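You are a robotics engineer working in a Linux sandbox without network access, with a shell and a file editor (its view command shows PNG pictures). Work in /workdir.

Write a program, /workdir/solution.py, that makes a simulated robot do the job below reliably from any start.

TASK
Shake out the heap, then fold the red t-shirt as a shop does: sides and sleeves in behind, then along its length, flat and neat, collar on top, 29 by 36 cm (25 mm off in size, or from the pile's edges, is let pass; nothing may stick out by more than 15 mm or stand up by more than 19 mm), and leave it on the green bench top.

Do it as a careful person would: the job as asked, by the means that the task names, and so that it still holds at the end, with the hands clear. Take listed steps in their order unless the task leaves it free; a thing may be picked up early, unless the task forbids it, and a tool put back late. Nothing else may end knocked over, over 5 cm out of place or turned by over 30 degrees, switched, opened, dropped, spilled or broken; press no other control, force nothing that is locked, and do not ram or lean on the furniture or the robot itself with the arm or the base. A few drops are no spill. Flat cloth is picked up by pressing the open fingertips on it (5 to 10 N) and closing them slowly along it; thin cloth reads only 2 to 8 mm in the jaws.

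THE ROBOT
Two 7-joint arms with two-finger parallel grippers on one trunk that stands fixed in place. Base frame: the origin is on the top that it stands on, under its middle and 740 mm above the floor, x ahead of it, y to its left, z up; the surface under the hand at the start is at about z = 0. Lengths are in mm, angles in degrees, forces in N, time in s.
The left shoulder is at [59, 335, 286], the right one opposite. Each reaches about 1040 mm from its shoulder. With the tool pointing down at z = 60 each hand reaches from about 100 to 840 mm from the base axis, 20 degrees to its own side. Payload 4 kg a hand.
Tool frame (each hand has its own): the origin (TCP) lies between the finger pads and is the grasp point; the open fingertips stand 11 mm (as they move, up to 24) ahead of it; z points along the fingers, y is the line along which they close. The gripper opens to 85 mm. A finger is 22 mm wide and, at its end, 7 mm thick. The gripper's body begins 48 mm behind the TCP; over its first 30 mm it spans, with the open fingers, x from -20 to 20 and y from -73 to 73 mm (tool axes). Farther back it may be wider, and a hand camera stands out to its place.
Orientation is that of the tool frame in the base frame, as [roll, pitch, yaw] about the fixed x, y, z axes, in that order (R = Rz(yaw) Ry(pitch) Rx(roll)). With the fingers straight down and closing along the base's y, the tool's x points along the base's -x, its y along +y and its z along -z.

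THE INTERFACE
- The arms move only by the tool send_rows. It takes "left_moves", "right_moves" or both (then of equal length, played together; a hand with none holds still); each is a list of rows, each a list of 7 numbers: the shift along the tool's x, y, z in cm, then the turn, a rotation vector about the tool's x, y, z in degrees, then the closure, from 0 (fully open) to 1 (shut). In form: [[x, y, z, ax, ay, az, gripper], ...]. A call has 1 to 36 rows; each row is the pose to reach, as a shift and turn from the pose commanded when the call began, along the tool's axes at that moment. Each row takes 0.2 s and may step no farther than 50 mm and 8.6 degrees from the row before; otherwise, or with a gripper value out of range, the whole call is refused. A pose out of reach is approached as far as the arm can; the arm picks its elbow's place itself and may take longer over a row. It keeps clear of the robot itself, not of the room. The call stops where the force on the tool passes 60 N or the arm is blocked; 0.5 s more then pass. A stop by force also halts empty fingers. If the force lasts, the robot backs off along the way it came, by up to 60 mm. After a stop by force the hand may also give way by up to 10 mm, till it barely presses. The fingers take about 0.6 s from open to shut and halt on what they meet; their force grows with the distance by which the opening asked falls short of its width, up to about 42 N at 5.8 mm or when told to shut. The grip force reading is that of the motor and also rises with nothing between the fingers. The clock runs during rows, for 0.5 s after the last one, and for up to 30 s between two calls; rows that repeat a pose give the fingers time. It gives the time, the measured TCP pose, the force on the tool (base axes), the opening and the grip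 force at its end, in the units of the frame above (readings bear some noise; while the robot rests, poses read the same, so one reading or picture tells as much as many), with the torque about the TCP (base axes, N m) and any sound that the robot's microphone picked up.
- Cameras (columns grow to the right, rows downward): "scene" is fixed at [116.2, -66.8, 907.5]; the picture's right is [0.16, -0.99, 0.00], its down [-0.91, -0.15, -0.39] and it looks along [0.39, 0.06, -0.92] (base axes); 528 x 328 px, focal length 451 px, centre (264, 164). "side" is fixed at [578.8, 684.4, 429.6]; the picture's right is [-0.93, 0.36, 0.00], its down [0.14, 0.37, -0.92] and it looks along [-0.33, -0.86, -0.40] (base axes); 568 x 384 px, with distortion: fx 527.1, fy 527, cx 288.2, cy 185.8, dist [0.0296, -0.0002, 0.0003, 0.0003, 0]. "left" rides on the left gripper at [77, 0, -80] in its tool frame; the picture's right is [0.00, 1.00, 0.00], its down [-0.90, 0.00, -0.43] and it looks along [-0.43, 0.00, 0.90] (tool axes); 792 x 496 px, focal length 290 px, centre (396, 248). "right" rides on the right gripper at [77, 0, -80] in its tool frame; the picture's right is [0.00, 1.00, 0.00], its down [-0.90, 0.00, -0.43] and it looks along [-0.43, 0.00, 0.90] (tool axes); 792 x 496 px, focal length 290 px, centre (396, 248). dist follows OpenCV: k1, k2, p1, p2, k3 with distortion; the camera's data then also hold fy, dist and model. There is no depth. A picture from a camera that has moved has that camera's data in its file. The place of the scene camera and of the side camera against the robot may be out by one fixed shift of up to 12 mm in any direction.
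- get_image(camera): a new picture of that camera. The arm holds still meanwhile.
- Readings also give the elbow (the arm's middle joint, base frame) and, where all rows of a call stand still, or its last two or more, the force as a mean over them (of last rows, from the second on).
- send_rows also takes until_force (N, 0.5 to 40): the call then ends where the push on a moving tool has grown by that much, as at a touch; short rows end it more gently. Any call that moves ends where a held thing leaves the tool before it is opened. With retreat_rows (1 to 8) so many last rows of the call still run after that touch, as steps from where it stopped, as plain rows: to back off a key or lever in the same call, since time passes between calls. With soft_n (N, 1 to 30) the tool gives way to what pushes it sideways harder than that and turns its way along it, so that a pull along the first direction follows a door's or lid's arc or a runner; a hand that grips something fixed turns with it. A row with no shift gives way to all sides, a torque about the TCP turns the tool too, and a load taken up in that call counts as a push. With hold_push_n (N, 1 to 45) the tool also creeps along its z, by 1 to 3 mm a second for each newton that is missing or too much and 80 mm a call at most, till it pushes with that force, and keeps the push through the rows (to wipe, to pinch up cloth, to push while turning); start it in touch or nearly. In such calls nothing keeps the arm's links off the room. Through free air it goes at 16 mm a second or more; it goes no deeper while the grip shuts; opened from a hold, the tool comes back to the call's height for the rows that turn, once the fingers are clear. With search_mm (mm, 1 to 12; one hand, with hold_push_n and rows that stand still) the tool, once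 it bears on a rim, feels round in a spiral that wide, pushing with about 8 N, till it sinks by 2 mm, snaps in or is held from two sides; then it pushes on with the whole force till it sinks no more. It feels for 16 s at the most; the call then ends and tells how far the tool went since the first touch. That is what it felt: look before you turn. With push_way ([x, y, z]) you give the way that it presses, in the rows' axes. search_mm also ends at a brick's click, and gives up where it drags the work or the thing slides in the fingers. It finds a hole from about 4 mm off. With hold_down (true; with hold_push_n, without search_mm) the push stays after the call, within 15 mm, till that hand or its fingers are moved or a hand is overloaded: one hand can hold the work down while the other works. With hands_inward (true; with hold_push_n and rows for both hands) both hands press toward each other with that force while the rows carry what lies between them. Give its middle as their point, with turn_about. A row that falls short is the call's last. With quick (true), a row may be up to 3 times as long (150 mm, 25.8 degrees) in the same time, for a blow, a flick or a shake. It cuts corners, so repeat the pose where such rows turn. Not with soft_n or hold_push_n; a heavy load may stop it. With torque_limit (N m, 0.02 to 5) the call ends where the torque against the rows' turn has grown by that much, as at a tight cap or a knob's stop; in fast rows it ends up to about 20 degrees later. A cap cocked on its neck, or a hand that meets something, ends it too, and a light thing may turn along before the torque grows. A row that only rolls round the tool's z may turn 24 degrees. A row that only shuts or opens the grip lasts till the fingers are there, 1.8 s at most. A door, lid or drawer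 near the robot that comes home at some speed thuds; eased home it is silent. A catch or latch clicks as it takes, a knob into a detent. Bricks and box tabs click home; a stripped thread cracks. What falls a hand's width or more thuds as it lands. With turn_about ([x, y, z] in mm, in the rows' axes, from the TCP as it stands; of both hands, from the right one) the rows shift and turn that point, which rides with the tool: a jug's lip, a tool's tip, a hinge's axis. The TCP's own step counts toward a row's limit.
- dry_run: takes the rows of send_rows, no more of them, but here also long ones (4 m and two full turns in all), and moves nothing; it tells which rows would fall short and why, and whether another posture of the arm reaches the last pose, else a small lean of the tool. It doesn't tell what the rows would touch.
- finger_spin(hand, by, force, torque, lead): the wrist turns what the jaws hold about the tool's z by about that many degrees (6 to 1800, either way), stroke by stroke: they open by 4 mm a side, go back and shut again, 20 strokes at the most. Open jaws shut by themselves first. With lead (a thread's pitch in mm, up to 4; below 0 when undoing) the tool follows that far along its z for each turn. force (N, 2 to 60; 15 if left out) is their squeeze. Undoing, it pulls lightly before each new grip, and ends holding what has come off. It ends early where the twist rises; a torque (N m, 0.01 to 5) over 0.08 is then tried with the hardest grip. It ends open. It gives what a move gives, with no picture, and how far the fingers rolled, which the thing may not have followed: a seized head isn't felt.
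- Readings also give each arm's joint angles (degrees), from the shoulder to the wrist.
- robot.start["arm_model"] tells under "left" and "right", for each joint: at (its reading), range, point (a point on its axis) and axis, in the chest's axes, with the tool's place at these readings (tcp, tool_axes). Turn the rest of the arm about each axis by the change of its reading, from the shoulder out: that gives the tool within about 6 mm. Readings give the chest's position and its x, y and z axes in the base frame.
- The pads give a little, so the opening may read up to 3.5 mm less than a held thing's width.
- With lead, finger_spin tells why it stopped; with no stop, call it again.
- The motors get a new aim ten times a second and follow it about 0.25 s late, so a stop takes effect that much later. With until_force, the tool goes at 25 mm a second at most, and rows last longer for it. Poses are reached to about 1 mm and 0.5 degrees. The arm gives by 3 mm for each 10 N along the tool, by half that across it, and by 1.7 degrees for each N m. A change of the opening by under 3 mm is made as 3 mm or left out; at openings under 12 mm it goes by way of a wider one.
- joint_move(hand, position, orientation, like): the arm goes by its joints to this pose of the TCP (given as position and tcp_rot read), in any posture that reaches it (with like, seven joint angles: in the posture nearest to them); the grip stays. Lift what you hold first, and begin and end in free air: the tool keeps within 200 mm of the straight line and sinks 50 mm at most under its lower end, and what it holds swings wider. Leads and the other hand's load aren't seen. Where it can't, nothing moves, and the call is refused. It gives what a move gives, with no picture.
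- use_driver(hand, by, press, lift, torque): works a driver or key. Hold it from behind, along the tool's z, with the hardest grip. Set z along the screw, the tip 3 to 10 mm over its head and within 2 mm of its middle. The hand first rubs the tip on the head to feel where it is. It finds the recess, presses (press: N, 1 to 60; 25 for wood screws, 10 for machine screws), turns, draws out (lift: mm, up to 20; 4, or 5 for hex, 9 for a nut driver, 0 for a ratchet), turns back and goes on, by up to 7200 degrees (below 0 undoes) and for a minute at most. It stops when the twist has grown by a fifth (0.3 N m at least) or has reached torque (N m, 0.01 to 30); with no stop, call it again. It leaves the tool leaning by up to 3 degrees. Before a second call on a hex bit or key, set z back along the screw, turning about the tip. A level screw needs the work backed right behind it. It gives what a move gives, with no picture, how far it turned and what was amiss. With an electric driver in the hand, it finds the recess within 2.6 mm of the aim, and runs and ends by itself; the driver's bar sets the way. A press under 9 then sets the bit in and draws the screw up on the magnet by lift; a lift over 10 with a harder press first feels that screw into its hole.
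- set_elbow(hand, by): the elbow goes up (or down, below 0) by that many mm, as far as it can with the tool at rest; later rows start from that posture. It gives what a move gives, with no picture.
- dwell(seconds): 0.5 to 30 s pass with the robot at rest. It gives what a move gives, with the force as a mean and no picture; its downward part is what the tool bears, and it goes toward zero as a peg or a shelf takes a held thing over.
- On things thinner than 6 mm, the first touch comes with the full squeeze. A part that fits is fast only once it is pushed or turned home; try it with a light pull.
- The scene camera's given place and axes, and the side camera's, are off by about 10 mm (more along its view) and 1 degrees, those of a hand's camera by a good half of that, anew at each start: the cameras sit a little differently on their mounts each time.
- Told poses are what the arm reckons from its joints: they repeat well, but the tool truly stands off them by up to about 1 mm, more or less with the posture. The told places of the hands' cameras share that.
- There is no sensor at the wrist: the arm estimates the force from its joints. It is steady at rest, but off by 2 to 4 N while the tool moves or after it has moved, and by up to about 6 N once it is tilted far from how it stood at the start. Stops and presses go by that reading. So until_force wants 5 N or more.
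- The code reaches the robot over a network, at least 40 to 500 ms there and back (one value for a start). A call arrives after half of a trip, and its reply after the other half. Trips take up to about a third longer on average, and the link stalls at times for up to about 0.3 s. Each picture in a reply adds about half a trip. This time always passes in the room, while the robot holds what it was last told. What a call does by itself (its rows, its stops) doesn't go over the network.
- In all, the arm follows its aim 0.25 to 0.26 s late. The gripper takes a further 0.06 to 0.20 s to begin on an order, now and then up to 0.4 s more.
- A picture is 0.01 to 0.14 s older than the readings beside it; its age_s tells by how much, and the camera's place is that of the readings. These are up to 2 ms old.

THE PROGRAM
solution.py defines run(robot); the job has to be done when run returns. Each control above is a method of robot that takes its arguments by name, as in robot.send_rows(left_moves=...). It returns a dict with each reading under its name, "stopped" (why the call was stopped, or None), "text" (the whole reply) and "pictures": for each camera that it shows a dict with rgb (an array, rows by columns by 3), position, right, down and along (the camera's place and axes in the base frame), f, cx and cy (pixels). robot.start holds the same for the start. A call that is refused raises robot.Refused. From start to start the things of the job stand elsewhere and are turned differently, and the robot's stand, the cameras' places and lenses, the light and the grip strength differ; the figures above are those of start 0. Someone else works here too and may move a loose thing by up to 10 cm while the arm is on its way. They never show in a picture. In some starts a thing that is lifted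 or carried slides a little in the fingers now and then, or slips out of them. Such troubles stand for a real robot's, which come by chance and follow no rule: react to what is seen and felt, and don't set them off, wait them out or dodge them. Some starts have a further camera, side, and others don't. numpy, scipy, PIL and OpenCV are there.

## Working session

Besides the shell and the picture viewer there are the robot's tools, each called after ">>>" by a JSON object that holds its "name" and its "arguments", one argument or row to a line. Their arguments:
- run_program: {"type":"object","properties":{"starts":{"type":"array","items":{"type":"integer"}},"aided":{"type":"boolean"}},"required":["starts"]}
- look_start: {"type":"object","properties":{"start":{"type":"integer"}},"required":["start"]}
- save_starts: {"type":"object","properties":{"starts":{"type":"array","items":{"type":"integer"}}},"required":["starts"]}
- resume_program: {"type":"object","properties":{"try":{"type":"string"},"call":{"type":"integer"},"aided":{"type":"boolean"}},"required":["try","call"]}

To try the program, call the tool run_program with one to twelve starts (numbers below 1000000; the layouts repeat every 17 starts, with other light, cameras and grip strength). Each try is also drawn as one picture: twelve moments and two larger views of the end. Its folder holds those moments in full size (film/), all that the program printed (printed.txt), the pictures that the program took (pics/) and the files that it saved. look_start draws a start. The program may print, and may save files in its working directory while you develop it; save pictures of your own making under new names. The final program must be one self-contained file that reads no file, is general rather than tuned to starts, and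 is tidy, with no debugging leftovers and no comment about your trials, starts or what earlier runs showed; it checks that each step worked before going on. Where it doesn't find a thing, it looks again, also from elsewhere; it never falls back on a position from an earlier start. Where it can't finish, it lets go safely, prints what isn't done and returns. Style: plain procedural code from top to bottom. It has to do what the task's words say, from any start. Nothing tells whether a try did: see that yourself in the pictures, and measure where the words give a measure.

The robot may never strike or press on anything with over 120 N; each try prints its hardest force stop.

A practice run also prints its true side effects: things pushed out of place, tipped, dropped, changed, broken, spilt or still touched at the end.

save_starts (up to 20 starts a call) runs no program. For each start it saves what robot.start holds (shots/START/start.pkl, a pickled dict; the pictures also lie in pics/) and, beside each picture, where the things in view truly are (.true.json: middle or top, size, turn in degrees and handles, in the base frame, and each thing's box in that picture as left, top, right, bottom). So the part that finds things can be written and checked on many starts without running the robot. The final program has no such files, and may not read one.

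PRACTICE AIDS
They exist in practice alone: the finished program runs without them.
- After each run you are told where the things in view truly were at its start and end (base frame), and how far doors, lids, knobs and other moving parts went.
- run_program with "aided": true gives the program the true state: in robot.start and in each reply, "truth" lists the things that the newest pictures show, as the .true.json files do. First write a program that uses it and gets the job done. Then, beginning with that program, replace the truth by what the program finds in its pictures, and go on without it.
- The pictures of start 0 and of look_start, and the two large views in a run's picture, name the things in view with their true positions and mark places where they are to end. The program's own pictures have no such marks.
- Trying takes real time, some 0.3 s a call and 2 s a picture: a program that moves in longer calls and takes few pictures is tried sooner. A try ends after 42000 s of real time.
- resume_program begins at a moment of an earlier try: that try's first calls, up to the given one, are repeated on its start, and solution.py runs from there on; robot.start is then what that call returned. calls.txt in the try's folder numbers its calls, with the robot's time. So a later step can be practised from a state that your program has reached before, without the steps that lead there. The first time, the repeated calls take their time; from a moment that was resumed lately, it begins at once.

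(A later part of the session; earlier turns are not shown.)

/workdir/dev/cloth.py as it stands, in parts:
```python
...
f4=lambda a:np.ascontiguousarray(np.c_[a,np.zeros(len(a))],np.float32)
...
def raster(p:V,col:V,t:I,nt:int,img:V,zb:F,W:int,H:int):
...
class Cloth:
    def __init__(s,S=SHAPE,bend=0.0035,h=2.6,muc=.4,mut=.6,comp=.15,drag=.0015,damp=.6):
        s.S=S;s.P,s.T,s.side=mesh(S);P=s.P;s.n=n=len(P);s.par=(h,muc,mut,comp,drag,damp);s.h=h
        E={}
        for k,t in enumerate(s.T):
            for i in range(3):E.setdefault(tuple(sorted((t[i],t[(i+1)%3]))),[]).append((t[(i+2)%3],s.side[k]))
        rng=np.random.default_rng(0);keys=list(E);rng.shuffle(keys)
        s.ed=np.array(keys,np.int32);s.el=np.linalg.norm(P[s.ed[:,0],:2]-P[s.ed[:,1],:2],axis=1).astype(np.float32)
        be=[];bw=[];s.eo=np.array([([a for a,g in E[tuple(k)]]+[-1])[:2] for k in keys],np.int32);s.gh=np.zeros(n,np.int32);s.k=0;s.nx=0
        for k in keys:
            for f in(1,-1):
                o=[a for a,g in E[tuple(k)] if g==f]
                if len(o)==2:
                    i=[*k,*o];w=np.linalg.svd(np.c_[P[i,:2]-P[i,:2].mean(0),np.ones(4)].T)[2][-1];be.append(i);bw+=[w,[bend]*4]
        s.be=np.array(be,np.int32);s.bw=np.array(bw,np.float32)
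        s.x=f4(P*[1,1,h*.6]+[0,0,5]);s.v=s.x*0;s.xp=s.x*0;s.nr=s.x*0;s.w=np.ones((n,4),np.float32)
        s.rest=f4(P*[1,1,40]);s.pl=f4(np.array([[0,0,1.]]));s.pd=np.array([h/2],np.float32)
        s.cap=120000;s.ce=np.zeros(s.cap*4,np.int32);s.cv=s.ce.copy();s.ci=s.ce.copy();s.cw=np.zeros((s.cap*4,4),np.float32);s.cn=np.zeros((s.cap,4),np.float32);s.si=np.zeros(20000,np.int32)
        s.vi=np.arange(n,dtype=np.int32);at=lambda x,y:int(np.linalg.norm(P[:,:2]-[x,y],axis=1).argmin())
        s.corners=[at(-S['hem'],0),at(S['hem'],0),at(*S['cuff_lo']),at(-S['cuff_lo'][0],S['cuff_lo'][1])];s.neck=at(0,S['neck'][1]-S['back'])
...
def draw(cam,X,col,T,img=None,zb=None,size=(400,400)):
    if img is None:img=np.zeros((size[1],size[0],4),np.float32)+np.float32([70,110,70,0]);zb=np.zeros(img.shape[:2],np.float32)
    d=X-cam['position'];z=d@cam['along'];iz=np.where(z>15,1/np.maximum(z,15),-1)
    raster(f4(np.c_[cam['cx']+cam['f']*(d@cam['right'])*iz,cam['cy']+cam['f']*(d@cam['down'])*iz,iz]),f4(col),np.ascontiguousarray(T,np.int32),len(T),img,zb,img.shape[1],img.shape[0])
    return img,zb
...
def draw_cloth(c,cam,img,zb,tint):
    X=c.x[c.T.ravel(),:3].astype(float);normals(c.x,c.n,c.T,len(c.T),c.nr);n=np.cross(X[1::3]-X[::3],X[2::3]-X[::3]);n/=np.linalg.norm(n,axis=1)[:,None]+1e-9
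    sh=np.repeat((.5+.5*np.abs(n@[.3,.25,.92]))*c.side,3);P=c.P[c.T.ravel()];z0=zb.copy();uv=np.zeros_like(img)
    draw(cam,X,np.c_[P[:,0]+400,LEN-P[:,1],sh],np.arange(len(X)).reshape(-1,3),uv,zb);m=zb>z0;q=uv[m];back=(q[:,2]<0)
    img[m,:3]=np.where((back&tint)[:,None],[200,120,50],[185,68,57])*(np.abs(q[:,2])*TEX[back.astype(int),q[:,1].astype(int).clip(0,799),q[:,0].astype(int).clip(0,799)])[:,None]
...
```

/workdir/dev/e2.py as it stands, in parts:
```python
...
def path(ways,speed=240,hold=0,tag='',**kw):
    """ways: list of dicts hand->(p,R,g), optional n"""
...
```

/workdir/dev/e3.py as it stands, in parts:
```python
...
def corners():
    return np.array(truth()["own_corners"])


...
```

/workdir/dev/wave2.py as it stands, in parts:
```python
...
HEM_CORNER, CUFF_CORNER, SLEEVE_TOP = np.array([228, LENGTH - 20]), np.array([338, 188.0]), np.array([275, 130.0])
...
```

```bash
cd /workdir; awk '/===== hung 147/,0' runs/010_start11/log.txt | grep -v '    TS' | cut -c1-150 | sed -E 's/ q \[.*//' | head -90; tail -32 runs/010_start11/calls.txt | cut -c1-80 | head -3; grep -n -E '^ *(8[0-9]|11[01])' runs/010_start11/calls.txt | cut -c1-70
```

```text
===== hung 147.2
fit [(1476, np.float64(1.0), [179, 324, 191]), (729, np.float64(0.66), [333, 156, -456]), (340, np.float64(0.46), [115, 534, -97])]
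edge [3, 11] bow 3 share 1.0
neck -0.004
choose 0 of 4 risk 0 rows 31 
#reach_for:853 rows 8 clock 151.0 dt 5.5 real 18 miss 3  
    l [587, 60, 110, -91, 42, 0, 0] F [1.3, 1.4, -0.6] w 42.7
    r [536, -478, 110, -91, 42, 0, 0] F [-0.5, 0.5, 0.3] w 41.6
    T [[536, -499, 2], [258, -477, 7], [389, 74, 5], [653, 23, 1]] [333, 177, 2] 0.75 25.0
unmoved left 3 0 6384
unmoved right 0 0 3872
#pinch:886 rows 12 clock 155.8 dt 4.8 real 89 miss 2  
    l [571, 60, 16, -91, 0, 0, 0] F [0.9, 2.1, -1.7] w 3.1
    r [519, -478, 16, -91, 0, 0, 0] F [0.1, 0.1, -2.2] w 3.5
    T [[520, -497, 25], [259, -477, 7], [389, 74, 5], [632, 43, 3]] [333, 177, 2] 0.73 40.0
#split:1276 rows 4 clock 157.9 dt 2.1 real 50 miss 2  
    l [466, 61, 92, -91, 0, 0, 0] F [0.2, -0.2, -0.4] w 3.1
    r [461, -478, 50, -91, 0, 0, 0] F [0.3, -0.5, 0.1] w 3.5
    T [[462, -496, 59], [259, -477, 7], [389, 74, 5], [504, 57, 42]] [333, 177, 2] 0.59 103.0
#split:1276 rows 6 clock 160.6 dt 2.7 real 78 miss 2  
    l [366, 62, 9, -91, 0, 0, 0] F [1.1, 0.9, 0.4] w 3.1
    r [407, -477, 9, -91, 0, 0, 0] F [1.3, -1.0, 0.5] w 3.5
    T [[408, -496, 18], [259, -477, 7], [379, 76, 3], [423, 70, 31]] [329, 180, 2] 0.55 43.0
#split:1276 rows 4 clock 162.3 dt 1.7 real 49 miss 3  
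    l [356, 62, 9, -91, 42, 0, 0] F [-0.2, 2.6, -0.8] w 42.3
    r [397, -477, 9, -91, 42, 0, 0] F [0.3, -1.7, -0.2] w 42.3
    T [[403, -495, 8], [258, -477, 7], [388, 75, 3], [434, 69, 30]] [332, 178, 2] 0.56 41.0
#split:1276 rows 6 clock 164.4 dt 2.1 real 45 miss 1  
    l [296, 63, 110, -91, 42, 0, 0] F [1.1, 1.9, -0.5] w 42.0
    r [337, -476, 110, -91, 42, 0, 0] F [-0.1, -1.3, -1.0] w 42.3
    T [[400, -493, 9], [259, -477, 7], [365, 75, 5], [416, 72, 27]] [322, 179, 2] 0.56 39.0
choose 4 of 16 risk 0 rows 9 
#travel:792 rows 9 clock 166.8 dt 2.4 real 7 miss 2  
    l [420, 50, 450, -90, 85, 0, 0] F [1.0, 0.5, -0.9] w 84.7
    r [520, -370, 450, -90, 85, 0, 0] F [-0.6, -0.5, -0.6] w 85.0
    T [[400, -493, 9], [259, -477, 7], [365, 75, 5], [416, 72, 27]] [322, 179, 2] 0.56 39.0
elbow left [58, 17, 33, 59, -11, 100, 61] [58, 17, 33, 59, -11, 100, 61] 167.7
elbow right [11, 17, 26, 58, -8, 100, -79] [11, 17, 26, 58, -8, 100, -79] 168.5
===== strip 168.5
strip [672, 296] [16, 2] [7, 2]
choose 5 of 8 risk 7 rows 51 arms 9 row/balls [36, 7, 7] at [440, -367, 105, -180, 0, 0, 0] [204, -374, 107, 0, 0, 0, 0]
choose 135 of 216 risk 7 rows 51 arms 9 row/balls [36, 7, 7] at [440, -367, 105, -180, 0, 0, 0] [204, -374, 107, 0, 0, 0, 0]
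risk 2 arms 14 row/balls [13, 4, 4] at [438, 137, 133, -174, 45, 0, 0] [224, 116, 133, -6, 45, 0, 0]
#reach_for:853 rows 15 clock 175.0 dt 8.2 real 31 miss 2  
    l [439, 143, 110, -180, 42, 0, 0] F [1.2, 0.3, -1.5] w 42.3
    r [203, 151, 110, 0, 42, 0, 0] F [0.2, -0.4, 0.2] w 41.6
    T [[400, -493, 9], [259, -477, 7], [365, 75, 5], [416, 72, 27]] [322, 179, 2] 0.56 39.0
unmoved right 0 0 4432
unmoved left 0 0 4170
#pinch:886 rows 12 clock 183.5 dt 8.5 real 303 miss 2  
    l [439, 127, 18, -180, 0, 0, 0] F [0.7, 1.7, -1.7] w 0.0
    r [203, 134, 18, 0, 0, 0, 0] F [-0.9, -0.6, -1.0] w 3.8
    T [[401, -492, 9], [259, -477, 7], [369, 77, 5], [423, 75, 26]] [309, 168, 7] 0.56 38.0
#pinch:886 rows 12 clock 191.7 dt 8.2 real 288 miss 2  
    l [439, 127, 17, -180, 0, 0, 0] F [0.9, 1.3, -2.8] w 2.1
    T [[402, -492, 9], [259, -477, 7], [370, 78, 6], [426, 77, 25]] [315, 165, 19] 0.55 38.0
#split:1276 rows 10 clock 195.1 dt 3.4 real 331 miss 1  
    l [440, -162, 261, -180, 0, 0, 0] F [1.2, -0.1, -1.6] w 2.1
    r [204, -162, 269, 0, 0, 0, 0] F [-0.5, -0.2, -0.8] w 3.8
    T [[402, -492, 9], [259, -477, 7], [172, -215, 130], [467, -188, 90]] [312, -134, 254] 0.33 285.0
risk 7 arms 9 row/balls [7, 7, 7] at [440, -367, 105, -180, 0, 0, 0] [204, -374, 107, 0, 0, 0, 0]
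#split:1276 rows 13 clock 198.8 dt 3.7 real 186 miss 3  
    l [440, -446, 13, -180, 0, 0, 0] F [0.3, 2.7, 3.3] w 2.1
    r [204, -455, 13, 0, 0, 0, 0] F [-0.6, 2.4, 4.2] w 4.5
    T [[400, -520, 8], [257, -499, 7], [240, -349, 16], [452, -317, 12]] [320, -442, 35] 0.29 58.0
#split:1276 rows 4 clock 201.1 dt 2.3 real 108 miss 1  
    l [440, -456, 13, -180, 42, 0, 0] F [-2.0, 0.7, 1.9] w 42.3
    r [204, -465, 13, 0, 42, 0, 0] F [-0.3, -0.4, -1.1] w 41.6
    T [[405, -513, 8], [259, -499, 7], [241, -348, 17], [451, -316, 12]] [328, -450, 36] 0.29 54.0
#split:1276 rows 5 clock 203.0 dt 1.9 real 72 miss 3  
    l [441, -516, 110, -180, 42, 0, 0] F [-2.7, -1.6, -0.2] w 42.7
    r [204, -525, 110, 0, 42, 0, 0] F [-2.1, 0.7, -0.9] w 41.6
    T [[401, -516, 8], [258, -500, 7], [241, -348, 17], [451, -316, 11]] [331, -486, 6] 0.29 48.0
choose 0 of 16 risk 0 rows 15 
#travel:792 rows 15 clock 207.4 dt 4.4 real 16 miss 1  
    l [420, 50, 450, -90, 85, 0, 0] F [-1.0, 2.2, 0.5] w 85.0
    r [520, -370, 450, 90, 85, 0, 0] F [-0.6, -0.1, 0.5] w 85.0
    T [[401, -516, 8], [258, -500, 7], [241, -348, 17], [451, -316, 11]] [331, -486, 6] 0.29 48.0
elbow left [52, 17, 22, 59, -7, 100, 58] [52, 17, 22, 59, -7, 100, 58] 208.2
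===== pile 208.2
pile [334, 307] [2, 2] [4, 2]
85 164.4 s send_rows
86 166.8 s send_rows
87 167.7 s set_elbow
80:80 160.8 s get_image
81:81 162.3 s send_rows
82:82 162.3 s get_image
83:83 162.4 s get_image
84:84 162.5 s get_image
85:85 164.4 s send_rows
86:86 166.8 s send_rows
87:87 167.7 s set_elbow
88:88 168.5 s set_elbow
89:89 168.6 s get_image
110:110 203.0 s send_rows
111:111 207.4 s send_rows
```

```bash
cd /workdir
cat > dev/fl.py <<'E'
"""cloth-only fold lab. frame: x = depth from folded edge (0..290), y along the strip: collar tip at y=0, hem at y=-678"""
import sys,os;sys.path.insert(0,'/workdir/dev')
import numpy as np,cv2,copy,cloth as CL
from cloth import f4,draw
from scipy.spatial.transform import Rotation as Rot
class Lab:
    def __init__(s,**k):
        s.c=c=CL.Cloth(**k);P=c.P;s.u=P[:,0];s.d=678-P[:,1];s.g=[];s.ims=[]
        t=P[:,0]+145;z=3+1.3*-P[:,2]+np.clip(-t/8+.5,0,1)*(6+2.6*P[:,2]);c.x=f4(np.c_[np.abs(t),-s.d,z]);s.wait(.8)
    def wait(s,T):s.go([g['p'] for g in s.g],T=T)
    def pick(s,pts,way,jaws=42,r=13):
        "pinch all layers; leading finger stays. pts = middle of the open jaws"
        s.g=[];way=np.r_[way,0.];al=np.cross([0,0,1],way)
        for p in pts:
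            p=np.r_[p,0.];d=s.c.x[:,:3]-p;a,b=d@way,d@al;i=np.nonzero((np.abs(a)<jaws/2+3)&(np.abs(b)<r))[0]
            s.g.append(dict(i=i,p=p+way*jaws/2,R=Rot.identity(),l=d[i]-way*jaws/2,l1=np.outer(a[i]*.2,way)+np.outer(b[i],al)+np.outer(d[i,2]*.6+np.maximum(jaws/2+3-np.abs(a[i]),0)*.85,[0,0,1])))
        l0=[g['l'] for g in s.g]
        for k in range(1,26):
            for g,l in zip(s.g,l0):g['l']=l+(g['l1']-l)*k/25
            s.step()
    def step(s):
        if s.g:s.c.step(np.concatenate([g['i'] for g in s.g]),np.vstack([g['p']+g['R'].apply(g['l']) for g in s.g]))
        else:s.c.step()
    def go(s,ps,speed=200,T=None,rot=None):
        a=[g['p'].copy() for g in s.g];ps=[np.array(p,float) for p in ps];R0=[g['R'].as_rotvec() for g in s.g]
        n=max(1,int((T or max(np.linalg.norm(p-q) for p,q in zip(ps,a))/speed)/.02))
        for k in range(1,n+1):
            for g,p,q,r0 in zip(s.g,ps,a,R0):
                g['p']=q+(p-q)*k/n
                if rot is not None:g['R']=Rot.from_rotvec(r0+(np.radians(rot)-r0)*k/n)
            s.step()
    def by(s,d,**k):s.go([g['p']+d for g in s.g],**k)
    def drop(s,T=.8):s.g=[];s.wait(T)
    def view(s,kind='top',mid=None,label='',sz=300,f=1.):
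        c=s.c;m=np.r_[(c.x[:,:2].max(0)+c.x[:,:2].min(0))/2,0] if mid is None else np.array(mid,float)
        if kind in('top','h'):cam=dict(position=m+[0,0,3000],right=np.array([0,-1,0]),down=np.array([-1,0,0]),along=np.array([0,0,-1]))
        elif kind=='bot':cam=dict(position=m+[0,0,-3000],right=np.array([0,-1,0]),down=np.array([1,0,0]),along=np.array([0,0,1]))
        else:
            al={'hem':np.array([0,.92,-.39]),'side':np.array([.97,0,-.24]),'col':np.array([0,-.92,-.39])}[kind];r=np.cross(al,[0,0,1]);r/=np.linalg.norm(r);cam=dict(position=m+[0,0,100]-3000*al,right=r,down=np.cross(al,r),along=al)
        cam.update(f=3000*sz/480*f,cx=sz/2,cy=sz/2);img=np.zeros((sz,sz,4),np.float32)+np.float32([70,110,70,0]);zb=np.zeros((sz,sz),np.float32)
        if kind=='h':
            col=cv2.applyColorMap(np.uint8(np.clip(c.x[:,2]*255/50,0,255))[None],cv2.COLORMAP_TURBO)[0,:,::-1];draw(cam,c.x[:,:3].astype(float),col.astype(float),c.T,img,zb)
        else:
            CL.draw_cloth(c,cam,img,zb,True);z=1/np.maximum(zb,1e-4);e=np.abs(cv2.Laplacian(z,-1))>3;img[e]*=.55
        im=np.ascontiguousarray(img[...,:3].clip(0,255).astype(np.uint8));cv2.putText(im,label,(2,12),0,.42,(255,255,255));s.ims.append(im)
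    def heights(s):
        c=s.c;img=np.zeros((400,400,4),np.float32);zb=np.zeros((400,400),np.float32);m=c.x[:,:2].mean(0)
        CL.raster(f4(np.c_[(c.x[:,:2]-m)/2+200,c.x[:,2]+1]),c.x,c.T,len(c.T),img,zb,400,400);return zb[zb>0]-1
    def stat(s):
        h=s.heights();x=s.c.x;sl=(np.abs(s.u)>250);bd=np.abs(s.u)<150
        out=max(x[bd,0].min()-x[~bd,0].min(),x[~bd,0].max()-x[bd,0].max())
        return f'top {h.max():.0f} med {np.median(h):.0f} up {h.max()-np.median(h):.0f} p98 {np.percentile(h,98)-np.median(h):.0f} sz {np.ptp(x[:,1]):.0f}x{np.ptp(x[:,0]):.0f} out {out:.0f}'
    def at(s,u,d):return s.c.x[np.argsort(np.hypot(s.u-u,s.d-d))[:2],:3].mean(0)
    def mat(s,u,d):
        i=np.argmin(np.hypot(s.u-u,s.d-d));return s.c.x[i,:2]+[u-s.u[i],s.d[i]-d]
    def arc(s,way,radii,path,rest,speed=200,turn=0):
        way=np.r_[way,0.];p0=[g['p'].copy() for g in s.g];ax=np.cross([0,0,1],way)
        for a,b in path:s.go([p+way*a*r+[0,0,max(b*r,rest)] for p,r in zip(p0,radii)],speed,rot=ax*turn*a/2)
    def f2(s,pt=(338,188),path=((1,.75),(2,0)),turn=170):
        pts=[s.mat(*pt),s.mat(228,658)];s.pick(pts,[-1,0]);s.arc([-1,0],[g['p'][0]-290 for g in s.g],path,9,turn=turn);s.drop()
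def sheet(rows,f='/workdir/v/a.png'):
    n=max(map(len,rows));cv2.imwrite(f,np.vstack([np.hstack(r+[r[0]*0]*(n-len(r))) for r in rows])[:,:,::-1])
def pmap(fn,args):
    import multiprocessing as mp
    with mp.Pool(2) as p:return p.map(fn,args,1)
E
cat > dev/x1.py <<'E'
from fl import *
def job(k):
    L=Lab(**k);print(k,'F1',L.stat(),'edge h',L.c.x[L.c.x[:,0]<25,2].max().round());L.f2();L.view('top',mid=(145,-200,0),label=L.stat());print(L.stat())
    L.pick([(30,-52),(262,-52)],[0,-1]);p=[g['p'].copy() for g in L.g]
    L.go([q+[0,-289,265] for q in p]);L.wait(.8);L.view('hem',mid=(145,-360,0),label=str(k));L.view('side',mid=(145,-360,0));print((L.c.x[L.c.corners[2:]+[L.c.neck],:3]-[-178,-200,0]).round().tolist())
    L.go([q+[0,-289*1.52,180] for q in p],180);L.go([q+[0,-556,33] for q in p],160,rot=[100,0,0]);L.go([q+[0,-578,16] for q in p],T=.4,rot=[170,0,0]);L.drop();L.view(label=L.stat());L.view('h');L.view('bot');print(L.stat(),(L.c.x[L.c.corners,:3]-[-178,-200,0]).round().tolist())
    return L.ims
sheet(pmap(job,[dict(bend=b) for b in(.0005,.001,.002,.0035)]))
E
cd dev; export OMP_NUM_THREADS=1 OPENBLAS_NUM_THREADS=1; time python3 x1.py
```

```text
{'bend': 0.0005} F1 top 43 med 4 up 39 p98 33 sz 676x500 out 225 edge h 42.0
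top 52 med 17 up 36 p98 23 sz 666x286 out 4
[[426.0, -195.0, 30.0], [241.0, -177.0, 42.0], [307.0, -141.0, 286.0]]
top 79 med 41 up 38 p98 33 sz 342x339 out 36 [[221.0, -499.0, 28.0], [447.0, -492.0, 13.0], [407.0, -255.0, 14.0], [263.0, -247.0, 54.0]]
{'bend': 0.0035} F1 top 46 med 4 up 42 p98 36 sz 677x506 out 225 edge h 44.0
top 47 med 17 up 30 p98 20 sz 671x300 out 13
[[365.0, -211.0, 54.0], [270.0, -210.0, 60.0], [311.0, -138.0, 297.0]]
top 80 med 26 up 54 p98 46 sz 346x403 out 99 [[225.0, -491.0, 19.0], [563.0, -484.0, 1.0], [454.0, -283.0, 7.0], [303.0, -259.0, 12.0]]
{'bend': 0.001} F1 top 47 med 4 up 43 p98 34 sz 676x509 out 225 edge h 40.0
top 54 med 15 up 40 p98 25 sz 664x300 out 9
[[449.0, -194.0, 40.0], [277.0, -210.0, 44.0], [305.0, -148.0, 285.0]]
top 84 med 32 up 52 p98 44 sz 347x377 out 67 [[213.0, -488.0, 28.0], [484.0, -433.0, 36.0], [423.0, -241.0, 36.0], [302.0, -218.0, 7.0]]
{'bend': 0.002} F1 top 43 med 4 up 39 p98 34 sz 676x501 out 225 edge h 40.0
top 45 med 14 up 31 p98 24 sz 663x309 out 13
[[438.0, -210.0, 40.0], [271.0, -149.0, 19.0], [304.0, -146.0, 297.0]]
top 83 med 21 up 62 p98 51 sz 347x407 out 77 [[88.0, -466.0, 40.0], [421.0, -470.0, 18.0], [383.0, -256.0, 7.0], [277.0, -206.0, 30.0]]
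real	0m24.527s
user	0m47.836s
sys	0m0.120s
```

View /workdir/v/a.png

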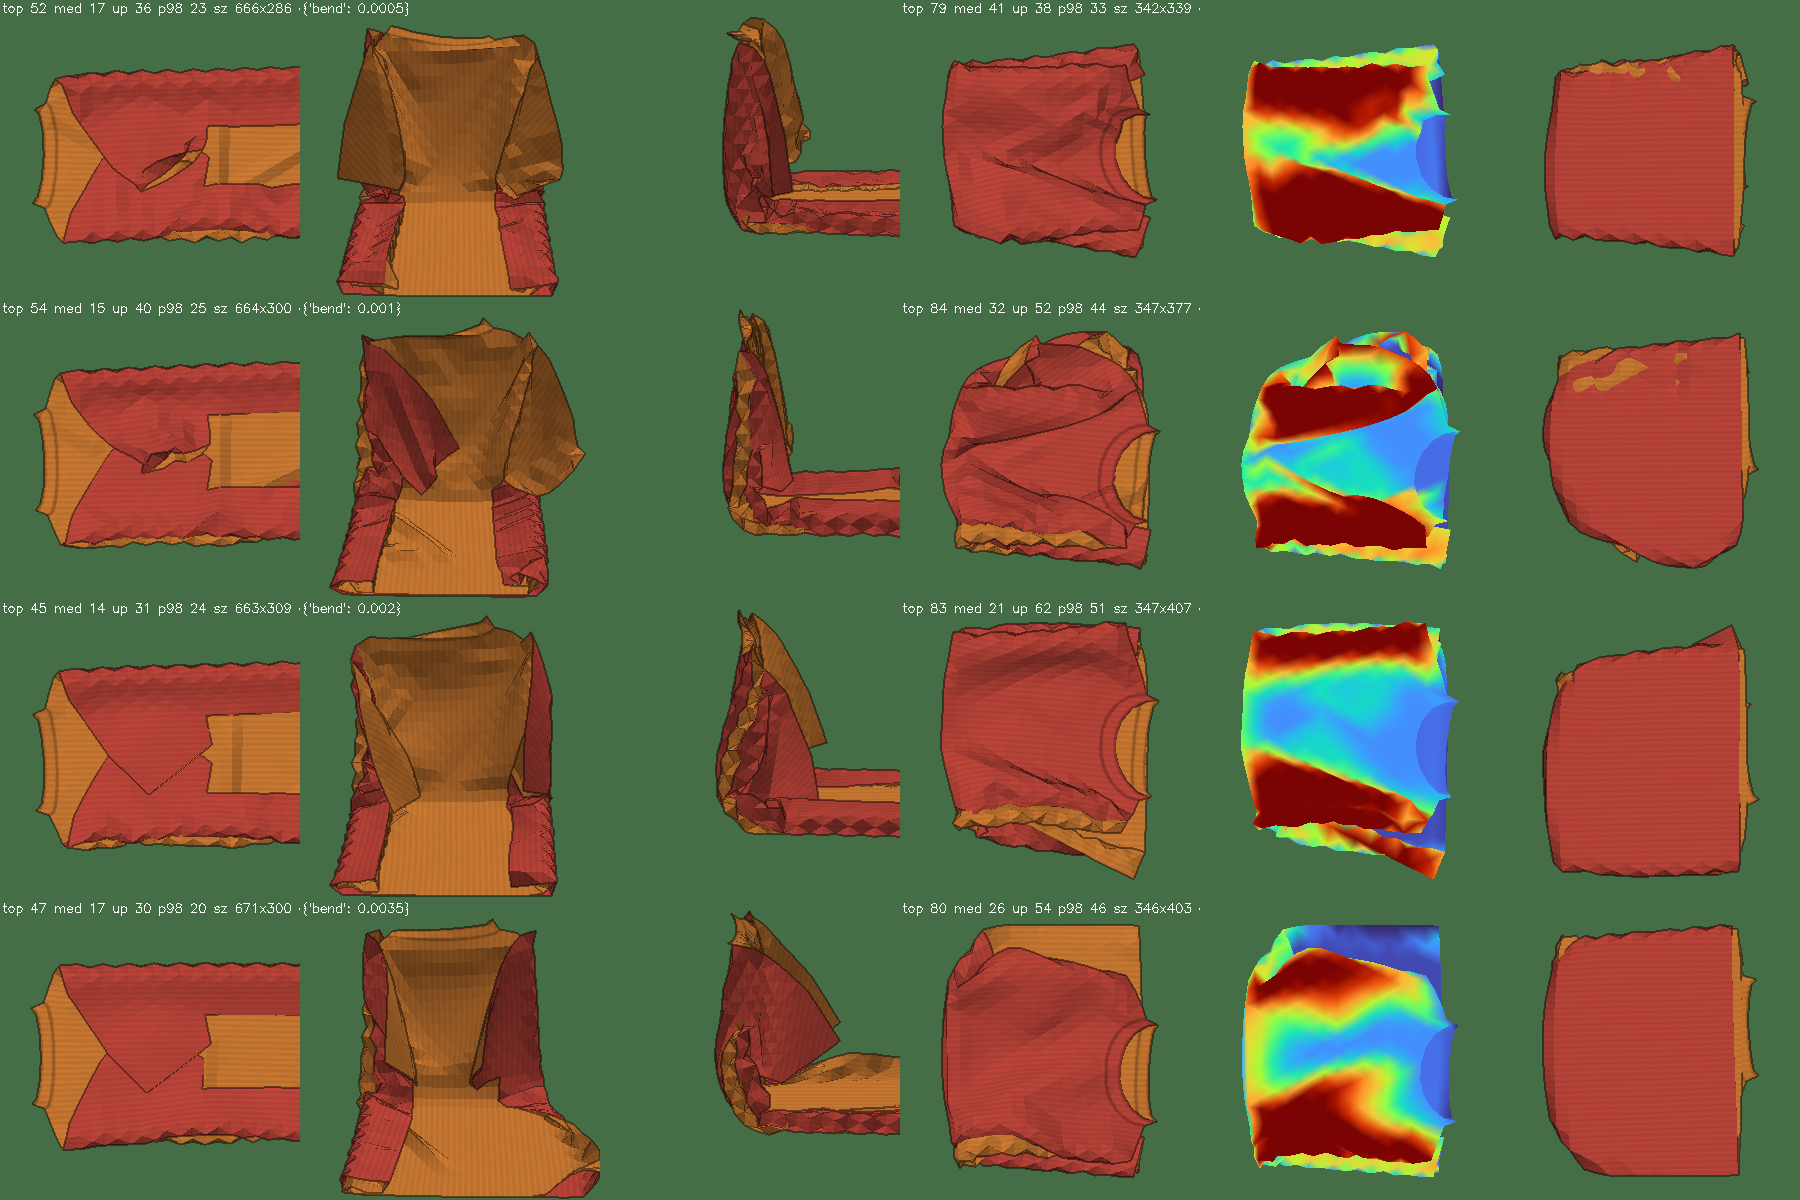

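```bash
cd /workdir/dev; export OMP_NUM_THREADS=1 OPENBLAS_NUM_THREADS=1
sed -i 's/drag=.0015,damp=.6):/drag=.0015,damp=.6,res=24):/; s/s.P,s.T,s.side=mesh(S);/s.P,s.T,s.side=mesh(S,res);/' cloth.py
python3 - <<'E'
s=open('fl.py').read()
a=s.index("        t=P[:,0]+145");b=s.index("    def wait")
s=s[:a]+'''        t=P[:,0]+145;h=c.h*.55;r=7+P[:,2]*h;th=np.clip((11-t)/22,0,1)*np.pi;b=np.maximum(np.abs(t)-11,0)
        c.x=f4(np.c_[9+b-r*np.sin(th),-s.d,7+h+c.h/2-r*np.cos(th)]);s.wait(.8)
'''+s[b:]
open('fl.py','w').write(s)
E
sed -i 's/^sheet(pmap.*/sheet(pmap(job,[dict(bend=b,comp=c,res=r,h=2.2) for b,c,r in((.0005,.002,24),(.0005,.0005,24),(.001,.002,17),(.0003,.001,17))]))/' x1.py; time python3 x1.py
```

```text
real	0m51.446s
user	1m40.415s
sys	0m0.115s
```

View /workdir/v/a.png

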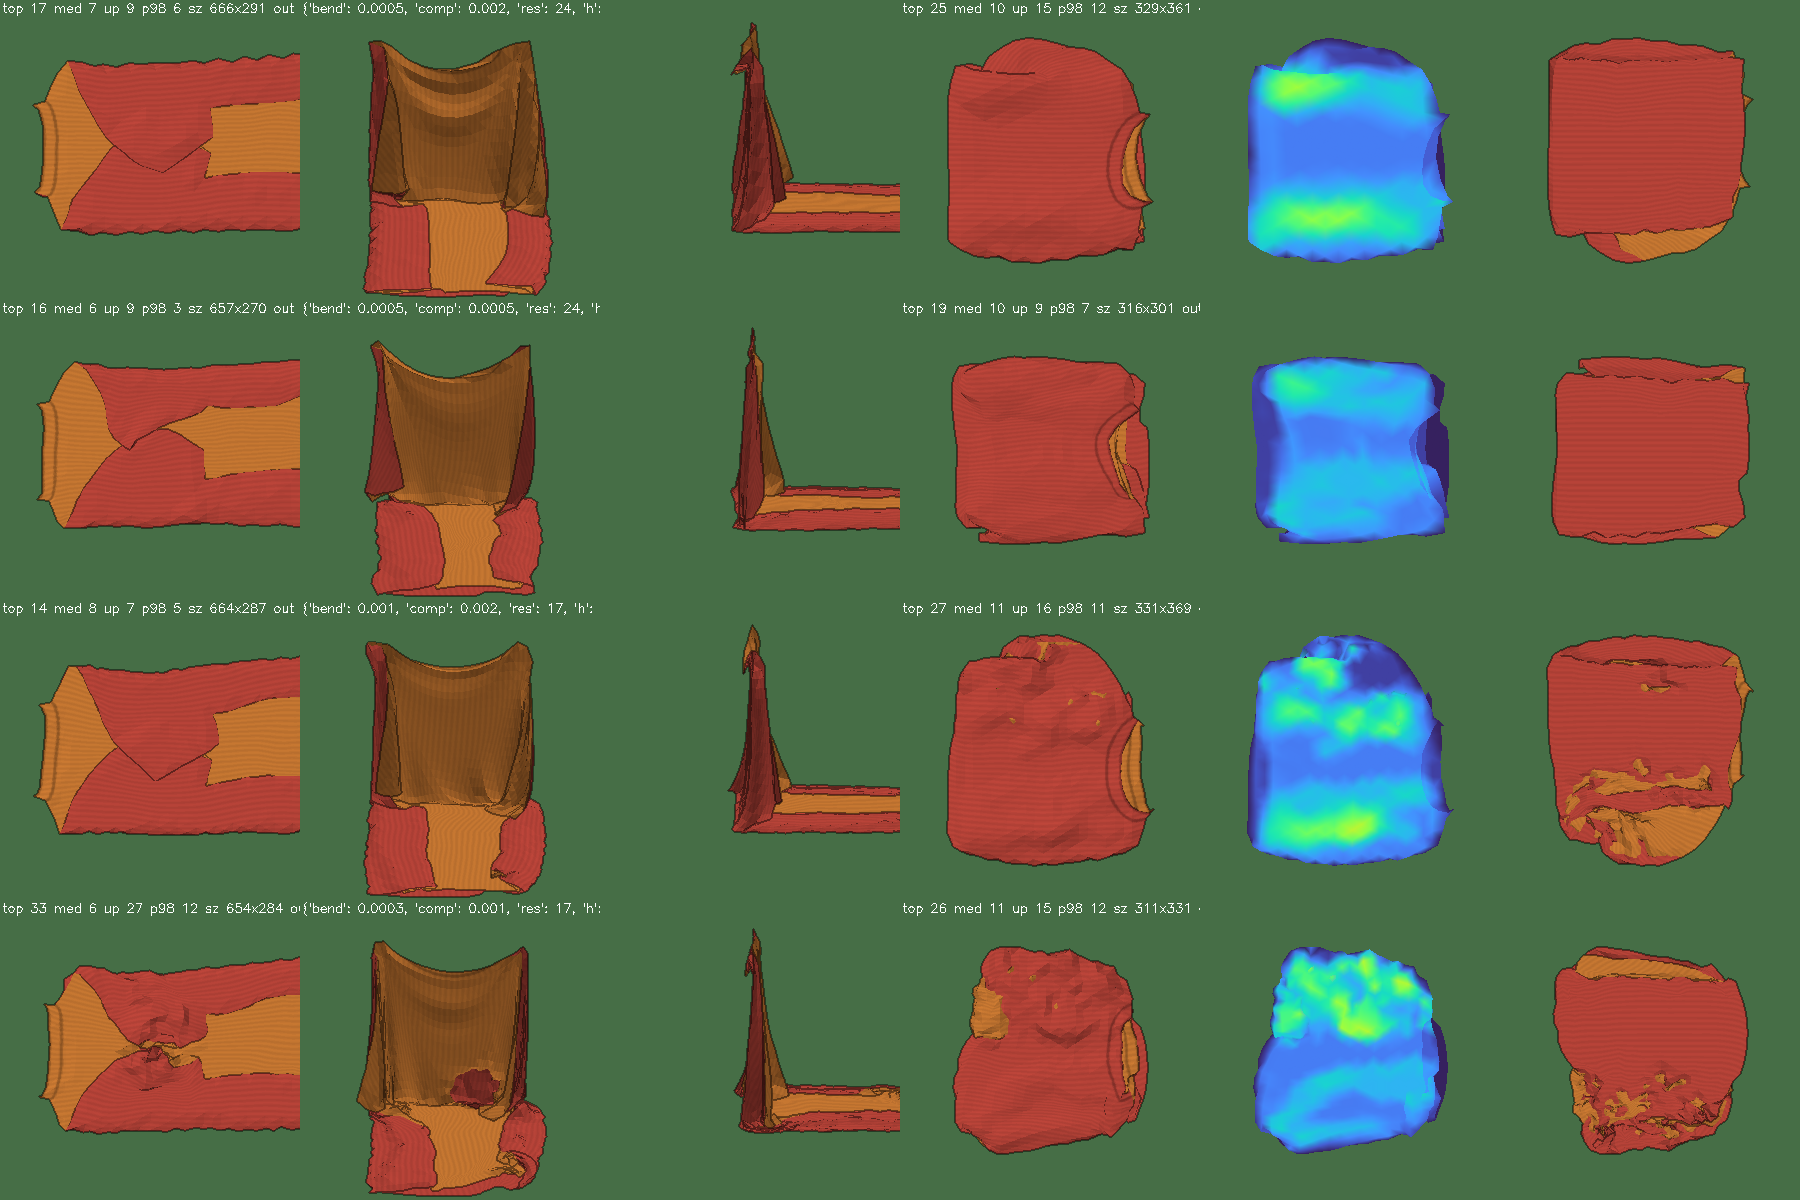

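```bash
cd /workdir/dev; export OMP_NUM_THREADS=1 OPENBLAS_NUM_THREADS=1
cat > x2.py <<'E'
from fl import *
def f3(L,path,inset=30,turn=170,speed=200):
    x=L.c.x;lo,hi=np.percentile(x[np.abs(x[:,1]+120)<60,0],[0,100]);y=-(45 if inset<40 else 41+(inset-30)*.33)-12
    L.pick([(lo+inset,y),(hi-inset,y)],[0,-1]);r=[g['p'][1]+357 for g in L.g];L.arc([0,-1],r,path,18,turn=turn,speed=speed);L.drop()
def hemflip(L,path,speed=250):
    x=L.c.x;lo,hi=np.percentile(x[x[:,1]<-620,0],[0,100]);y=x[:,1].min()+21
    L.pick([(lo+45,y),(hi-45,y)],[0,1]);L.arc([0,1],[-360-g['p'][1] for g in L.g],((1,.8),(2,0)),18,turn=170);L.drop();s=L.stat()
    L.pick([(lo+35,-66),(hi-35,-66)],[0,-1]);L.arc([0,-1],[g['p'][1]+350 for g in L.g],path,22,turn=170,speed=speed);L.drop();return s
OLD=((1,.92),(1.52,.62),(1.92,.11),(2,0))
V=[('old',lambda L:f3(L,OLD)),('tri.8',lambda L:f3(L,((1,.8),(2,0)))),('tri.6',lambda L:f3(L,((.9,.6),(2,0)))),('tri.4',lambda L:f3(L,((.5,.4),(1.4,.4),(2,0)))),('tri.7 in55',lambda L:f3(L,((1,.7),(2,0)),55)),('flip',lambda L:hemflip(L,((1,.85),(2,0))))]
def job(k):
    L0=Lab(**k);e=L0.c.x[L0.c.x[:,0]<25,2].max();L0.f2();out=[f'{k} edge {e:.0f} '+L0.stat()];rows=[[],[]]
    for n,f in V:
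        L=copy.deepcopy(L0);r=f(L);L.view(label=n);L.view('h',label=L.stat());rows[0].append(L.ims[0]);rows[1].append(L.ims[1]);out.append(f'  {n:12}'+L.stat()+f' | {r or ""}')
    return rows,out
if __name__=='__main__':
    R=pmap(job,[dict(bend=b,comp=c,h=2.6) for b,c in((.0005,.006),(.0004,.014))]);sheet([r for a,_ in R for r in a]);print('\n'.join(l for _,o in R for l in o))
E
time python3 x2.py
```

```text
{'bend': 0.0005, 'comp': 0.006, 'h': 2.6} edge 21 top 26 med 9 up 17 p98 7 sz 669x289 out 14
  old         top 51 med 17 up 34 p98 30 sz 335x323 out 24 | 
  tri.8       top 32 med 16 up 16 p98 12 sz 343x305 out 20 | 
  tri.6       top 46 med 20 up 26 p98 22 sz 338x308 out 14 | 
  tri.4       top 30 med 19 up 11 p98 5 sz 341x316 out 26 | 
  tri.7 in55  top 31 med 19 up 12 p98 7 sz 341x314 out 36 | 
  flip        top 29 med 18 up 11 p98 9 sz 343x333 out 30 | top 31 med 20 up 11 p98 9 sz 350x299 out 17
{'bend': 0.0004, 'comp': 0.014, 'h': 2.6} edge 27 top 39 med 9 up 30 p98 14 sz 671x292 out 10
  old         top 50 med 19 up 31 p98 22 sz 342x339 out 33 | 
  tri.8       top 36 med 18 up 19 p98 16 sz 343x332 out 29 | 
  tri.6       top 37 med 21 up 15 p98 12 sz 345x323 out 18 | 
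  tri.4       top 37 med 21 up 15 p98 13 sz 342x326 out 30 | 
  tri.7 in55  top 42 med 20 up 22 p98 18 sz 344x319 out 23 | 
  flip        top 40 med 19 up 20 p98 16 sz 357x347 out 44 | top 40 med 23 up 17 p98 14 sz 356x325 out 21
real	0m49.744s
user	1m36.327s
sys	0m0.095s
```

View /workdir/v/a.png

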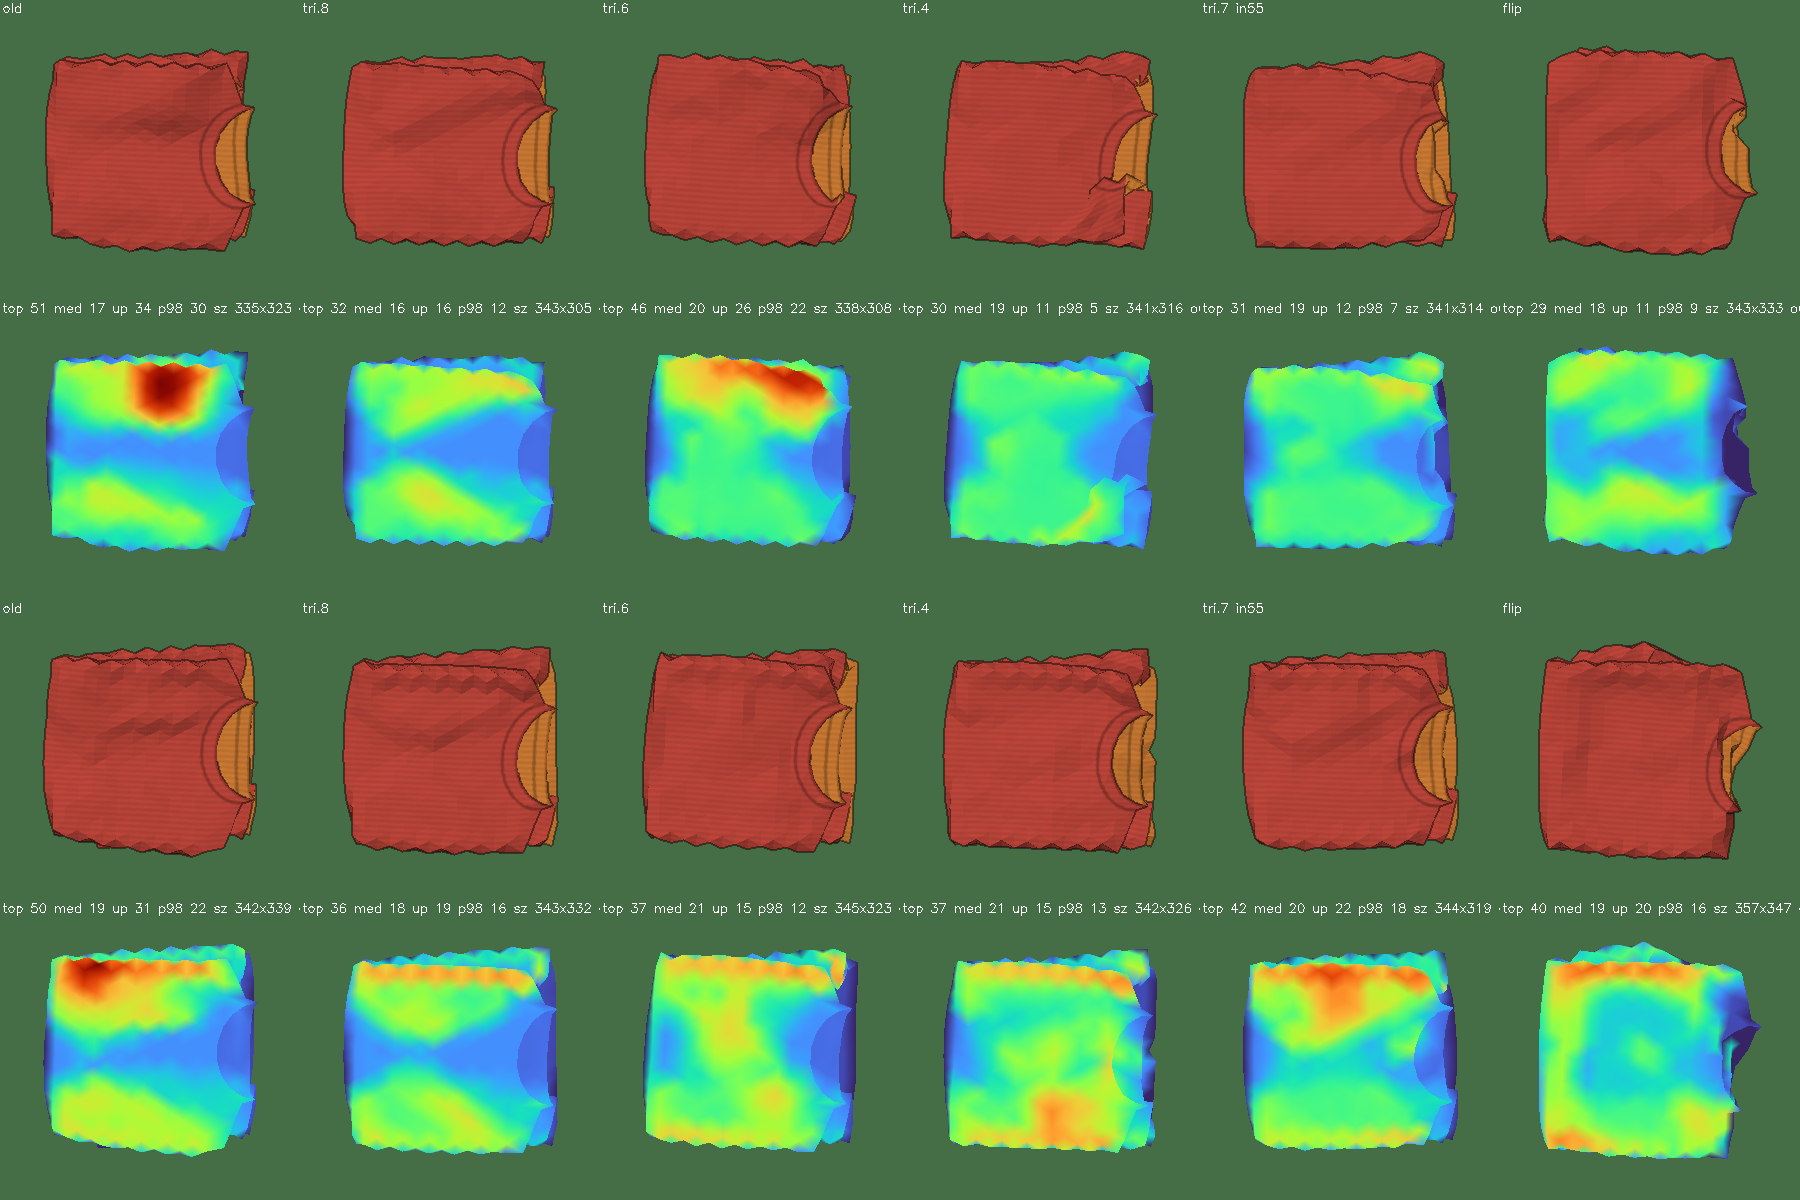

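```bash
cd /workdir/dev; export OMP_NUM_THREADS=1 OPENBLAS_NUM_THREADS=1
cat > x3.py <<'E'
from x2 import *
def low(h,sp=200,ins=35):return lambda L:f3(L,((h*1.2,h),(2-h*1.3,h),(2,0)),ins,speed=sp)
V=[('h.18',low(.18)),('h.27',low(.27)),('h.36',low(.36)),('h.48',low(.48)),('h.36 fast',low(.36,600)),('rise',lambda L:f3(L,((.3,.25),(1.35,.55),(2,0)),35))]
def job(k):
    L0=Lab(**k);L0.f2();out=[f'{k} '+L0.stat()];rows=[[],[]]
    for n,f in V:
        L=copy.deepcopy(L0);h0=L.c.x[L.c.corners[:2],1].mean();r=f(L);L.view('h',label=n+' '+L.stat());rows[1].append(L.ims[0]);out.append(f'  {n:12}'+L.stat()+f' slid {L.c.x[L.c.corners[:2],1].mean()-h0:.0f} cuffs {L.c.x[L.c.corners[2:],:2].round().tolist()}')
    return rows[1:],out
R=pmap(job,[dict(bend=.0005,comp=c,h=2.6,muc=a,mut=b) for c,a,b in((.006,.4,.6),(.01,.7,.6),(.007,.7,.9),(.012,.5,.4))]);sheet([r for a,_ in R for r in a]);print('\n'.join(l for _,o in R for l in o))
E
time python3 x3.py
```

```text
{'bend': 0.0005, 'comp': 0.006, 'h': 2.6, 'muc': 0.4, 'mut': 0.6} top 26 med 9 up 17 p98 7 sz 669x289 out 14
  h.18        top 29 med 19 up 9 p98 6 sz 342x303 out 16 slid -23 cuffs [[174.0, -412.0], [150.0, -411.0]]
  h.27        top 26 med 19 up 7 p98 4 sz 343x313 out 27 slid -39 cuffs [[172.0, -401.0], [145.0, -408.0]]
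  h.36        top 29 med 19 up 9 p98 5 sz 341x302 out 15 slid -13 cuffs [[177.0, -396.0], [144.0, -406.0]]
  h.48        top 26 med 19 up 7 p98 4 sz 338x310 out 27 slid -18 cuffs [[173.0, -392.0], [139.0, -400.0]]
  h.36 fast   top 43 med 20 up 23 p98 17 sz 345x306 out 25 slid -29 cuffs [[177.0, -409.0], [144.0, -431.0]]
  rise        top 28 med 19 up 9 p98 5 sz 339x302 out 18 slid -14 cuffs [[186.0, -404.0], [137.0, -402.0]]
{'bend': 0.0005, 'comp': 0.01, 'h': 2.6, 'muc': 0.7, 'mut': 0.6} top 36 med 9 up 27 p98 11 sz 668x293 out 14
  h.18        top 34 med 20 up 14 p98 10 sz 328x317 out 25 slid -37 cuffs [[201.0, -427.0], [143.0, -409.0]]
  h.27        top 35 med 20 up 15 p98 11 sz 337x313 out 27 slid -47 cuffs [[196.0, -430.0], [139.0, -405.0]]
  h.36        top 36 med 20 up 16 p98 10 sz 323x306 out 16 slid -34 cuffs [[199.0, -431.0], [140.0, -408.0]]
  h.48        top 45 med 22 up 23 p98 13 sz 336x309 out 19 slid -37 cuffs [[178.0, -429.0], [133.0, -403.0]]
  h.36 fast   top 42 med 21 up 21 p98 18 sz 332x298 out 12 slid -40 cuffs [[204.0, -438.0], [141.0, -418.0]]
  rise        top 43 med 20 up 22 p98 16 sz 340x318 out 29 slid -39 cuffs [[179.0, -391.0], [130.0, -401.0]]
{'bend': 0.0005, 'comp': 0.007, 'h': 2.6, 'muc': 0.7, 'mut': 0.9} top 31 med 9 up 22 p98 11 sz 673x286 out 11
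  h.18        top 31 med 19 up 12 p98 7 sz 328x302 out 21 slid -31 cuffs [[202.0, -419.0], [147.0, -412.0]]
  h.27        top 31 med 20 up 12 p98 8 sz 324x301 out 24 slid -24 cuffs [[205.0, -414.0], [150.0, -409.0]]
  h.36        top 48 med 20 up 28 p98 22 sz 318x299 out 21 slid -14 cuffs [[205.0, -423.0], [144.0, -413.0]]
  h.48        top 36 med 20 up 17 p98 10 sz 318x302 out 18 slid -19 cuffs [[207.0, -426.0], [149.0, -414.0]]
  h.36 fast   top 43 med 20 up 23 p98 18 sz 331x296 out 21 slid -25 cuffs [[205.0, -436.0], [147.0, -421.0]]
  rise        top 38 med 20 up 18 p98 12 sz 324x296 out 17 slid -23 cuffs [[180.0, -437.0], [143.0, -414.0]]
{'bend': 0.0005, 'comp': 0.012, 'h': 2.6, 'muc': 0.5, 'mut': 0.4} top 29 med 9 up 20 p98 12 sz 669x294 out 10
  h.18        top 34 med 20 up 14 p98 12 sz 350x315 out 27 slid -35 cuffs [[158.0, -413.0], [135.0, -419.0]]
  h.27        top 41 med 26 up 15 p98 12 sz 338x327 out 30 slid -38 cuffs [[154.0, -436.0], [128.0, -422.0]]
  h.36        top 35 med 19 up 15 p98 13 sz 357x312 out 26 slid -32 cuffs [[152.0, -409.0], [138.0, -412.0]]
  h.48        top 39 med 20 up 19 p98 17 sz 344x316 out 26 slid -30 cuffs [[158.0, -403.0], [130.0, -413.0]]
  h.36 fast   top 39 med 25 up 13 p98 11 sz 336x324 out 34 slid -30 cuffs [[153.0, -426.0], [131.0, -438.0]]
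  rise        top 36 med 21 up 15 p98 12 sz 345x324 out 29 slid -27 cuffs [[162.0, -398.0], [130.0, -408.0]]
real	1m18.118s
user	2m31.006s
sys	0m0.154s
```

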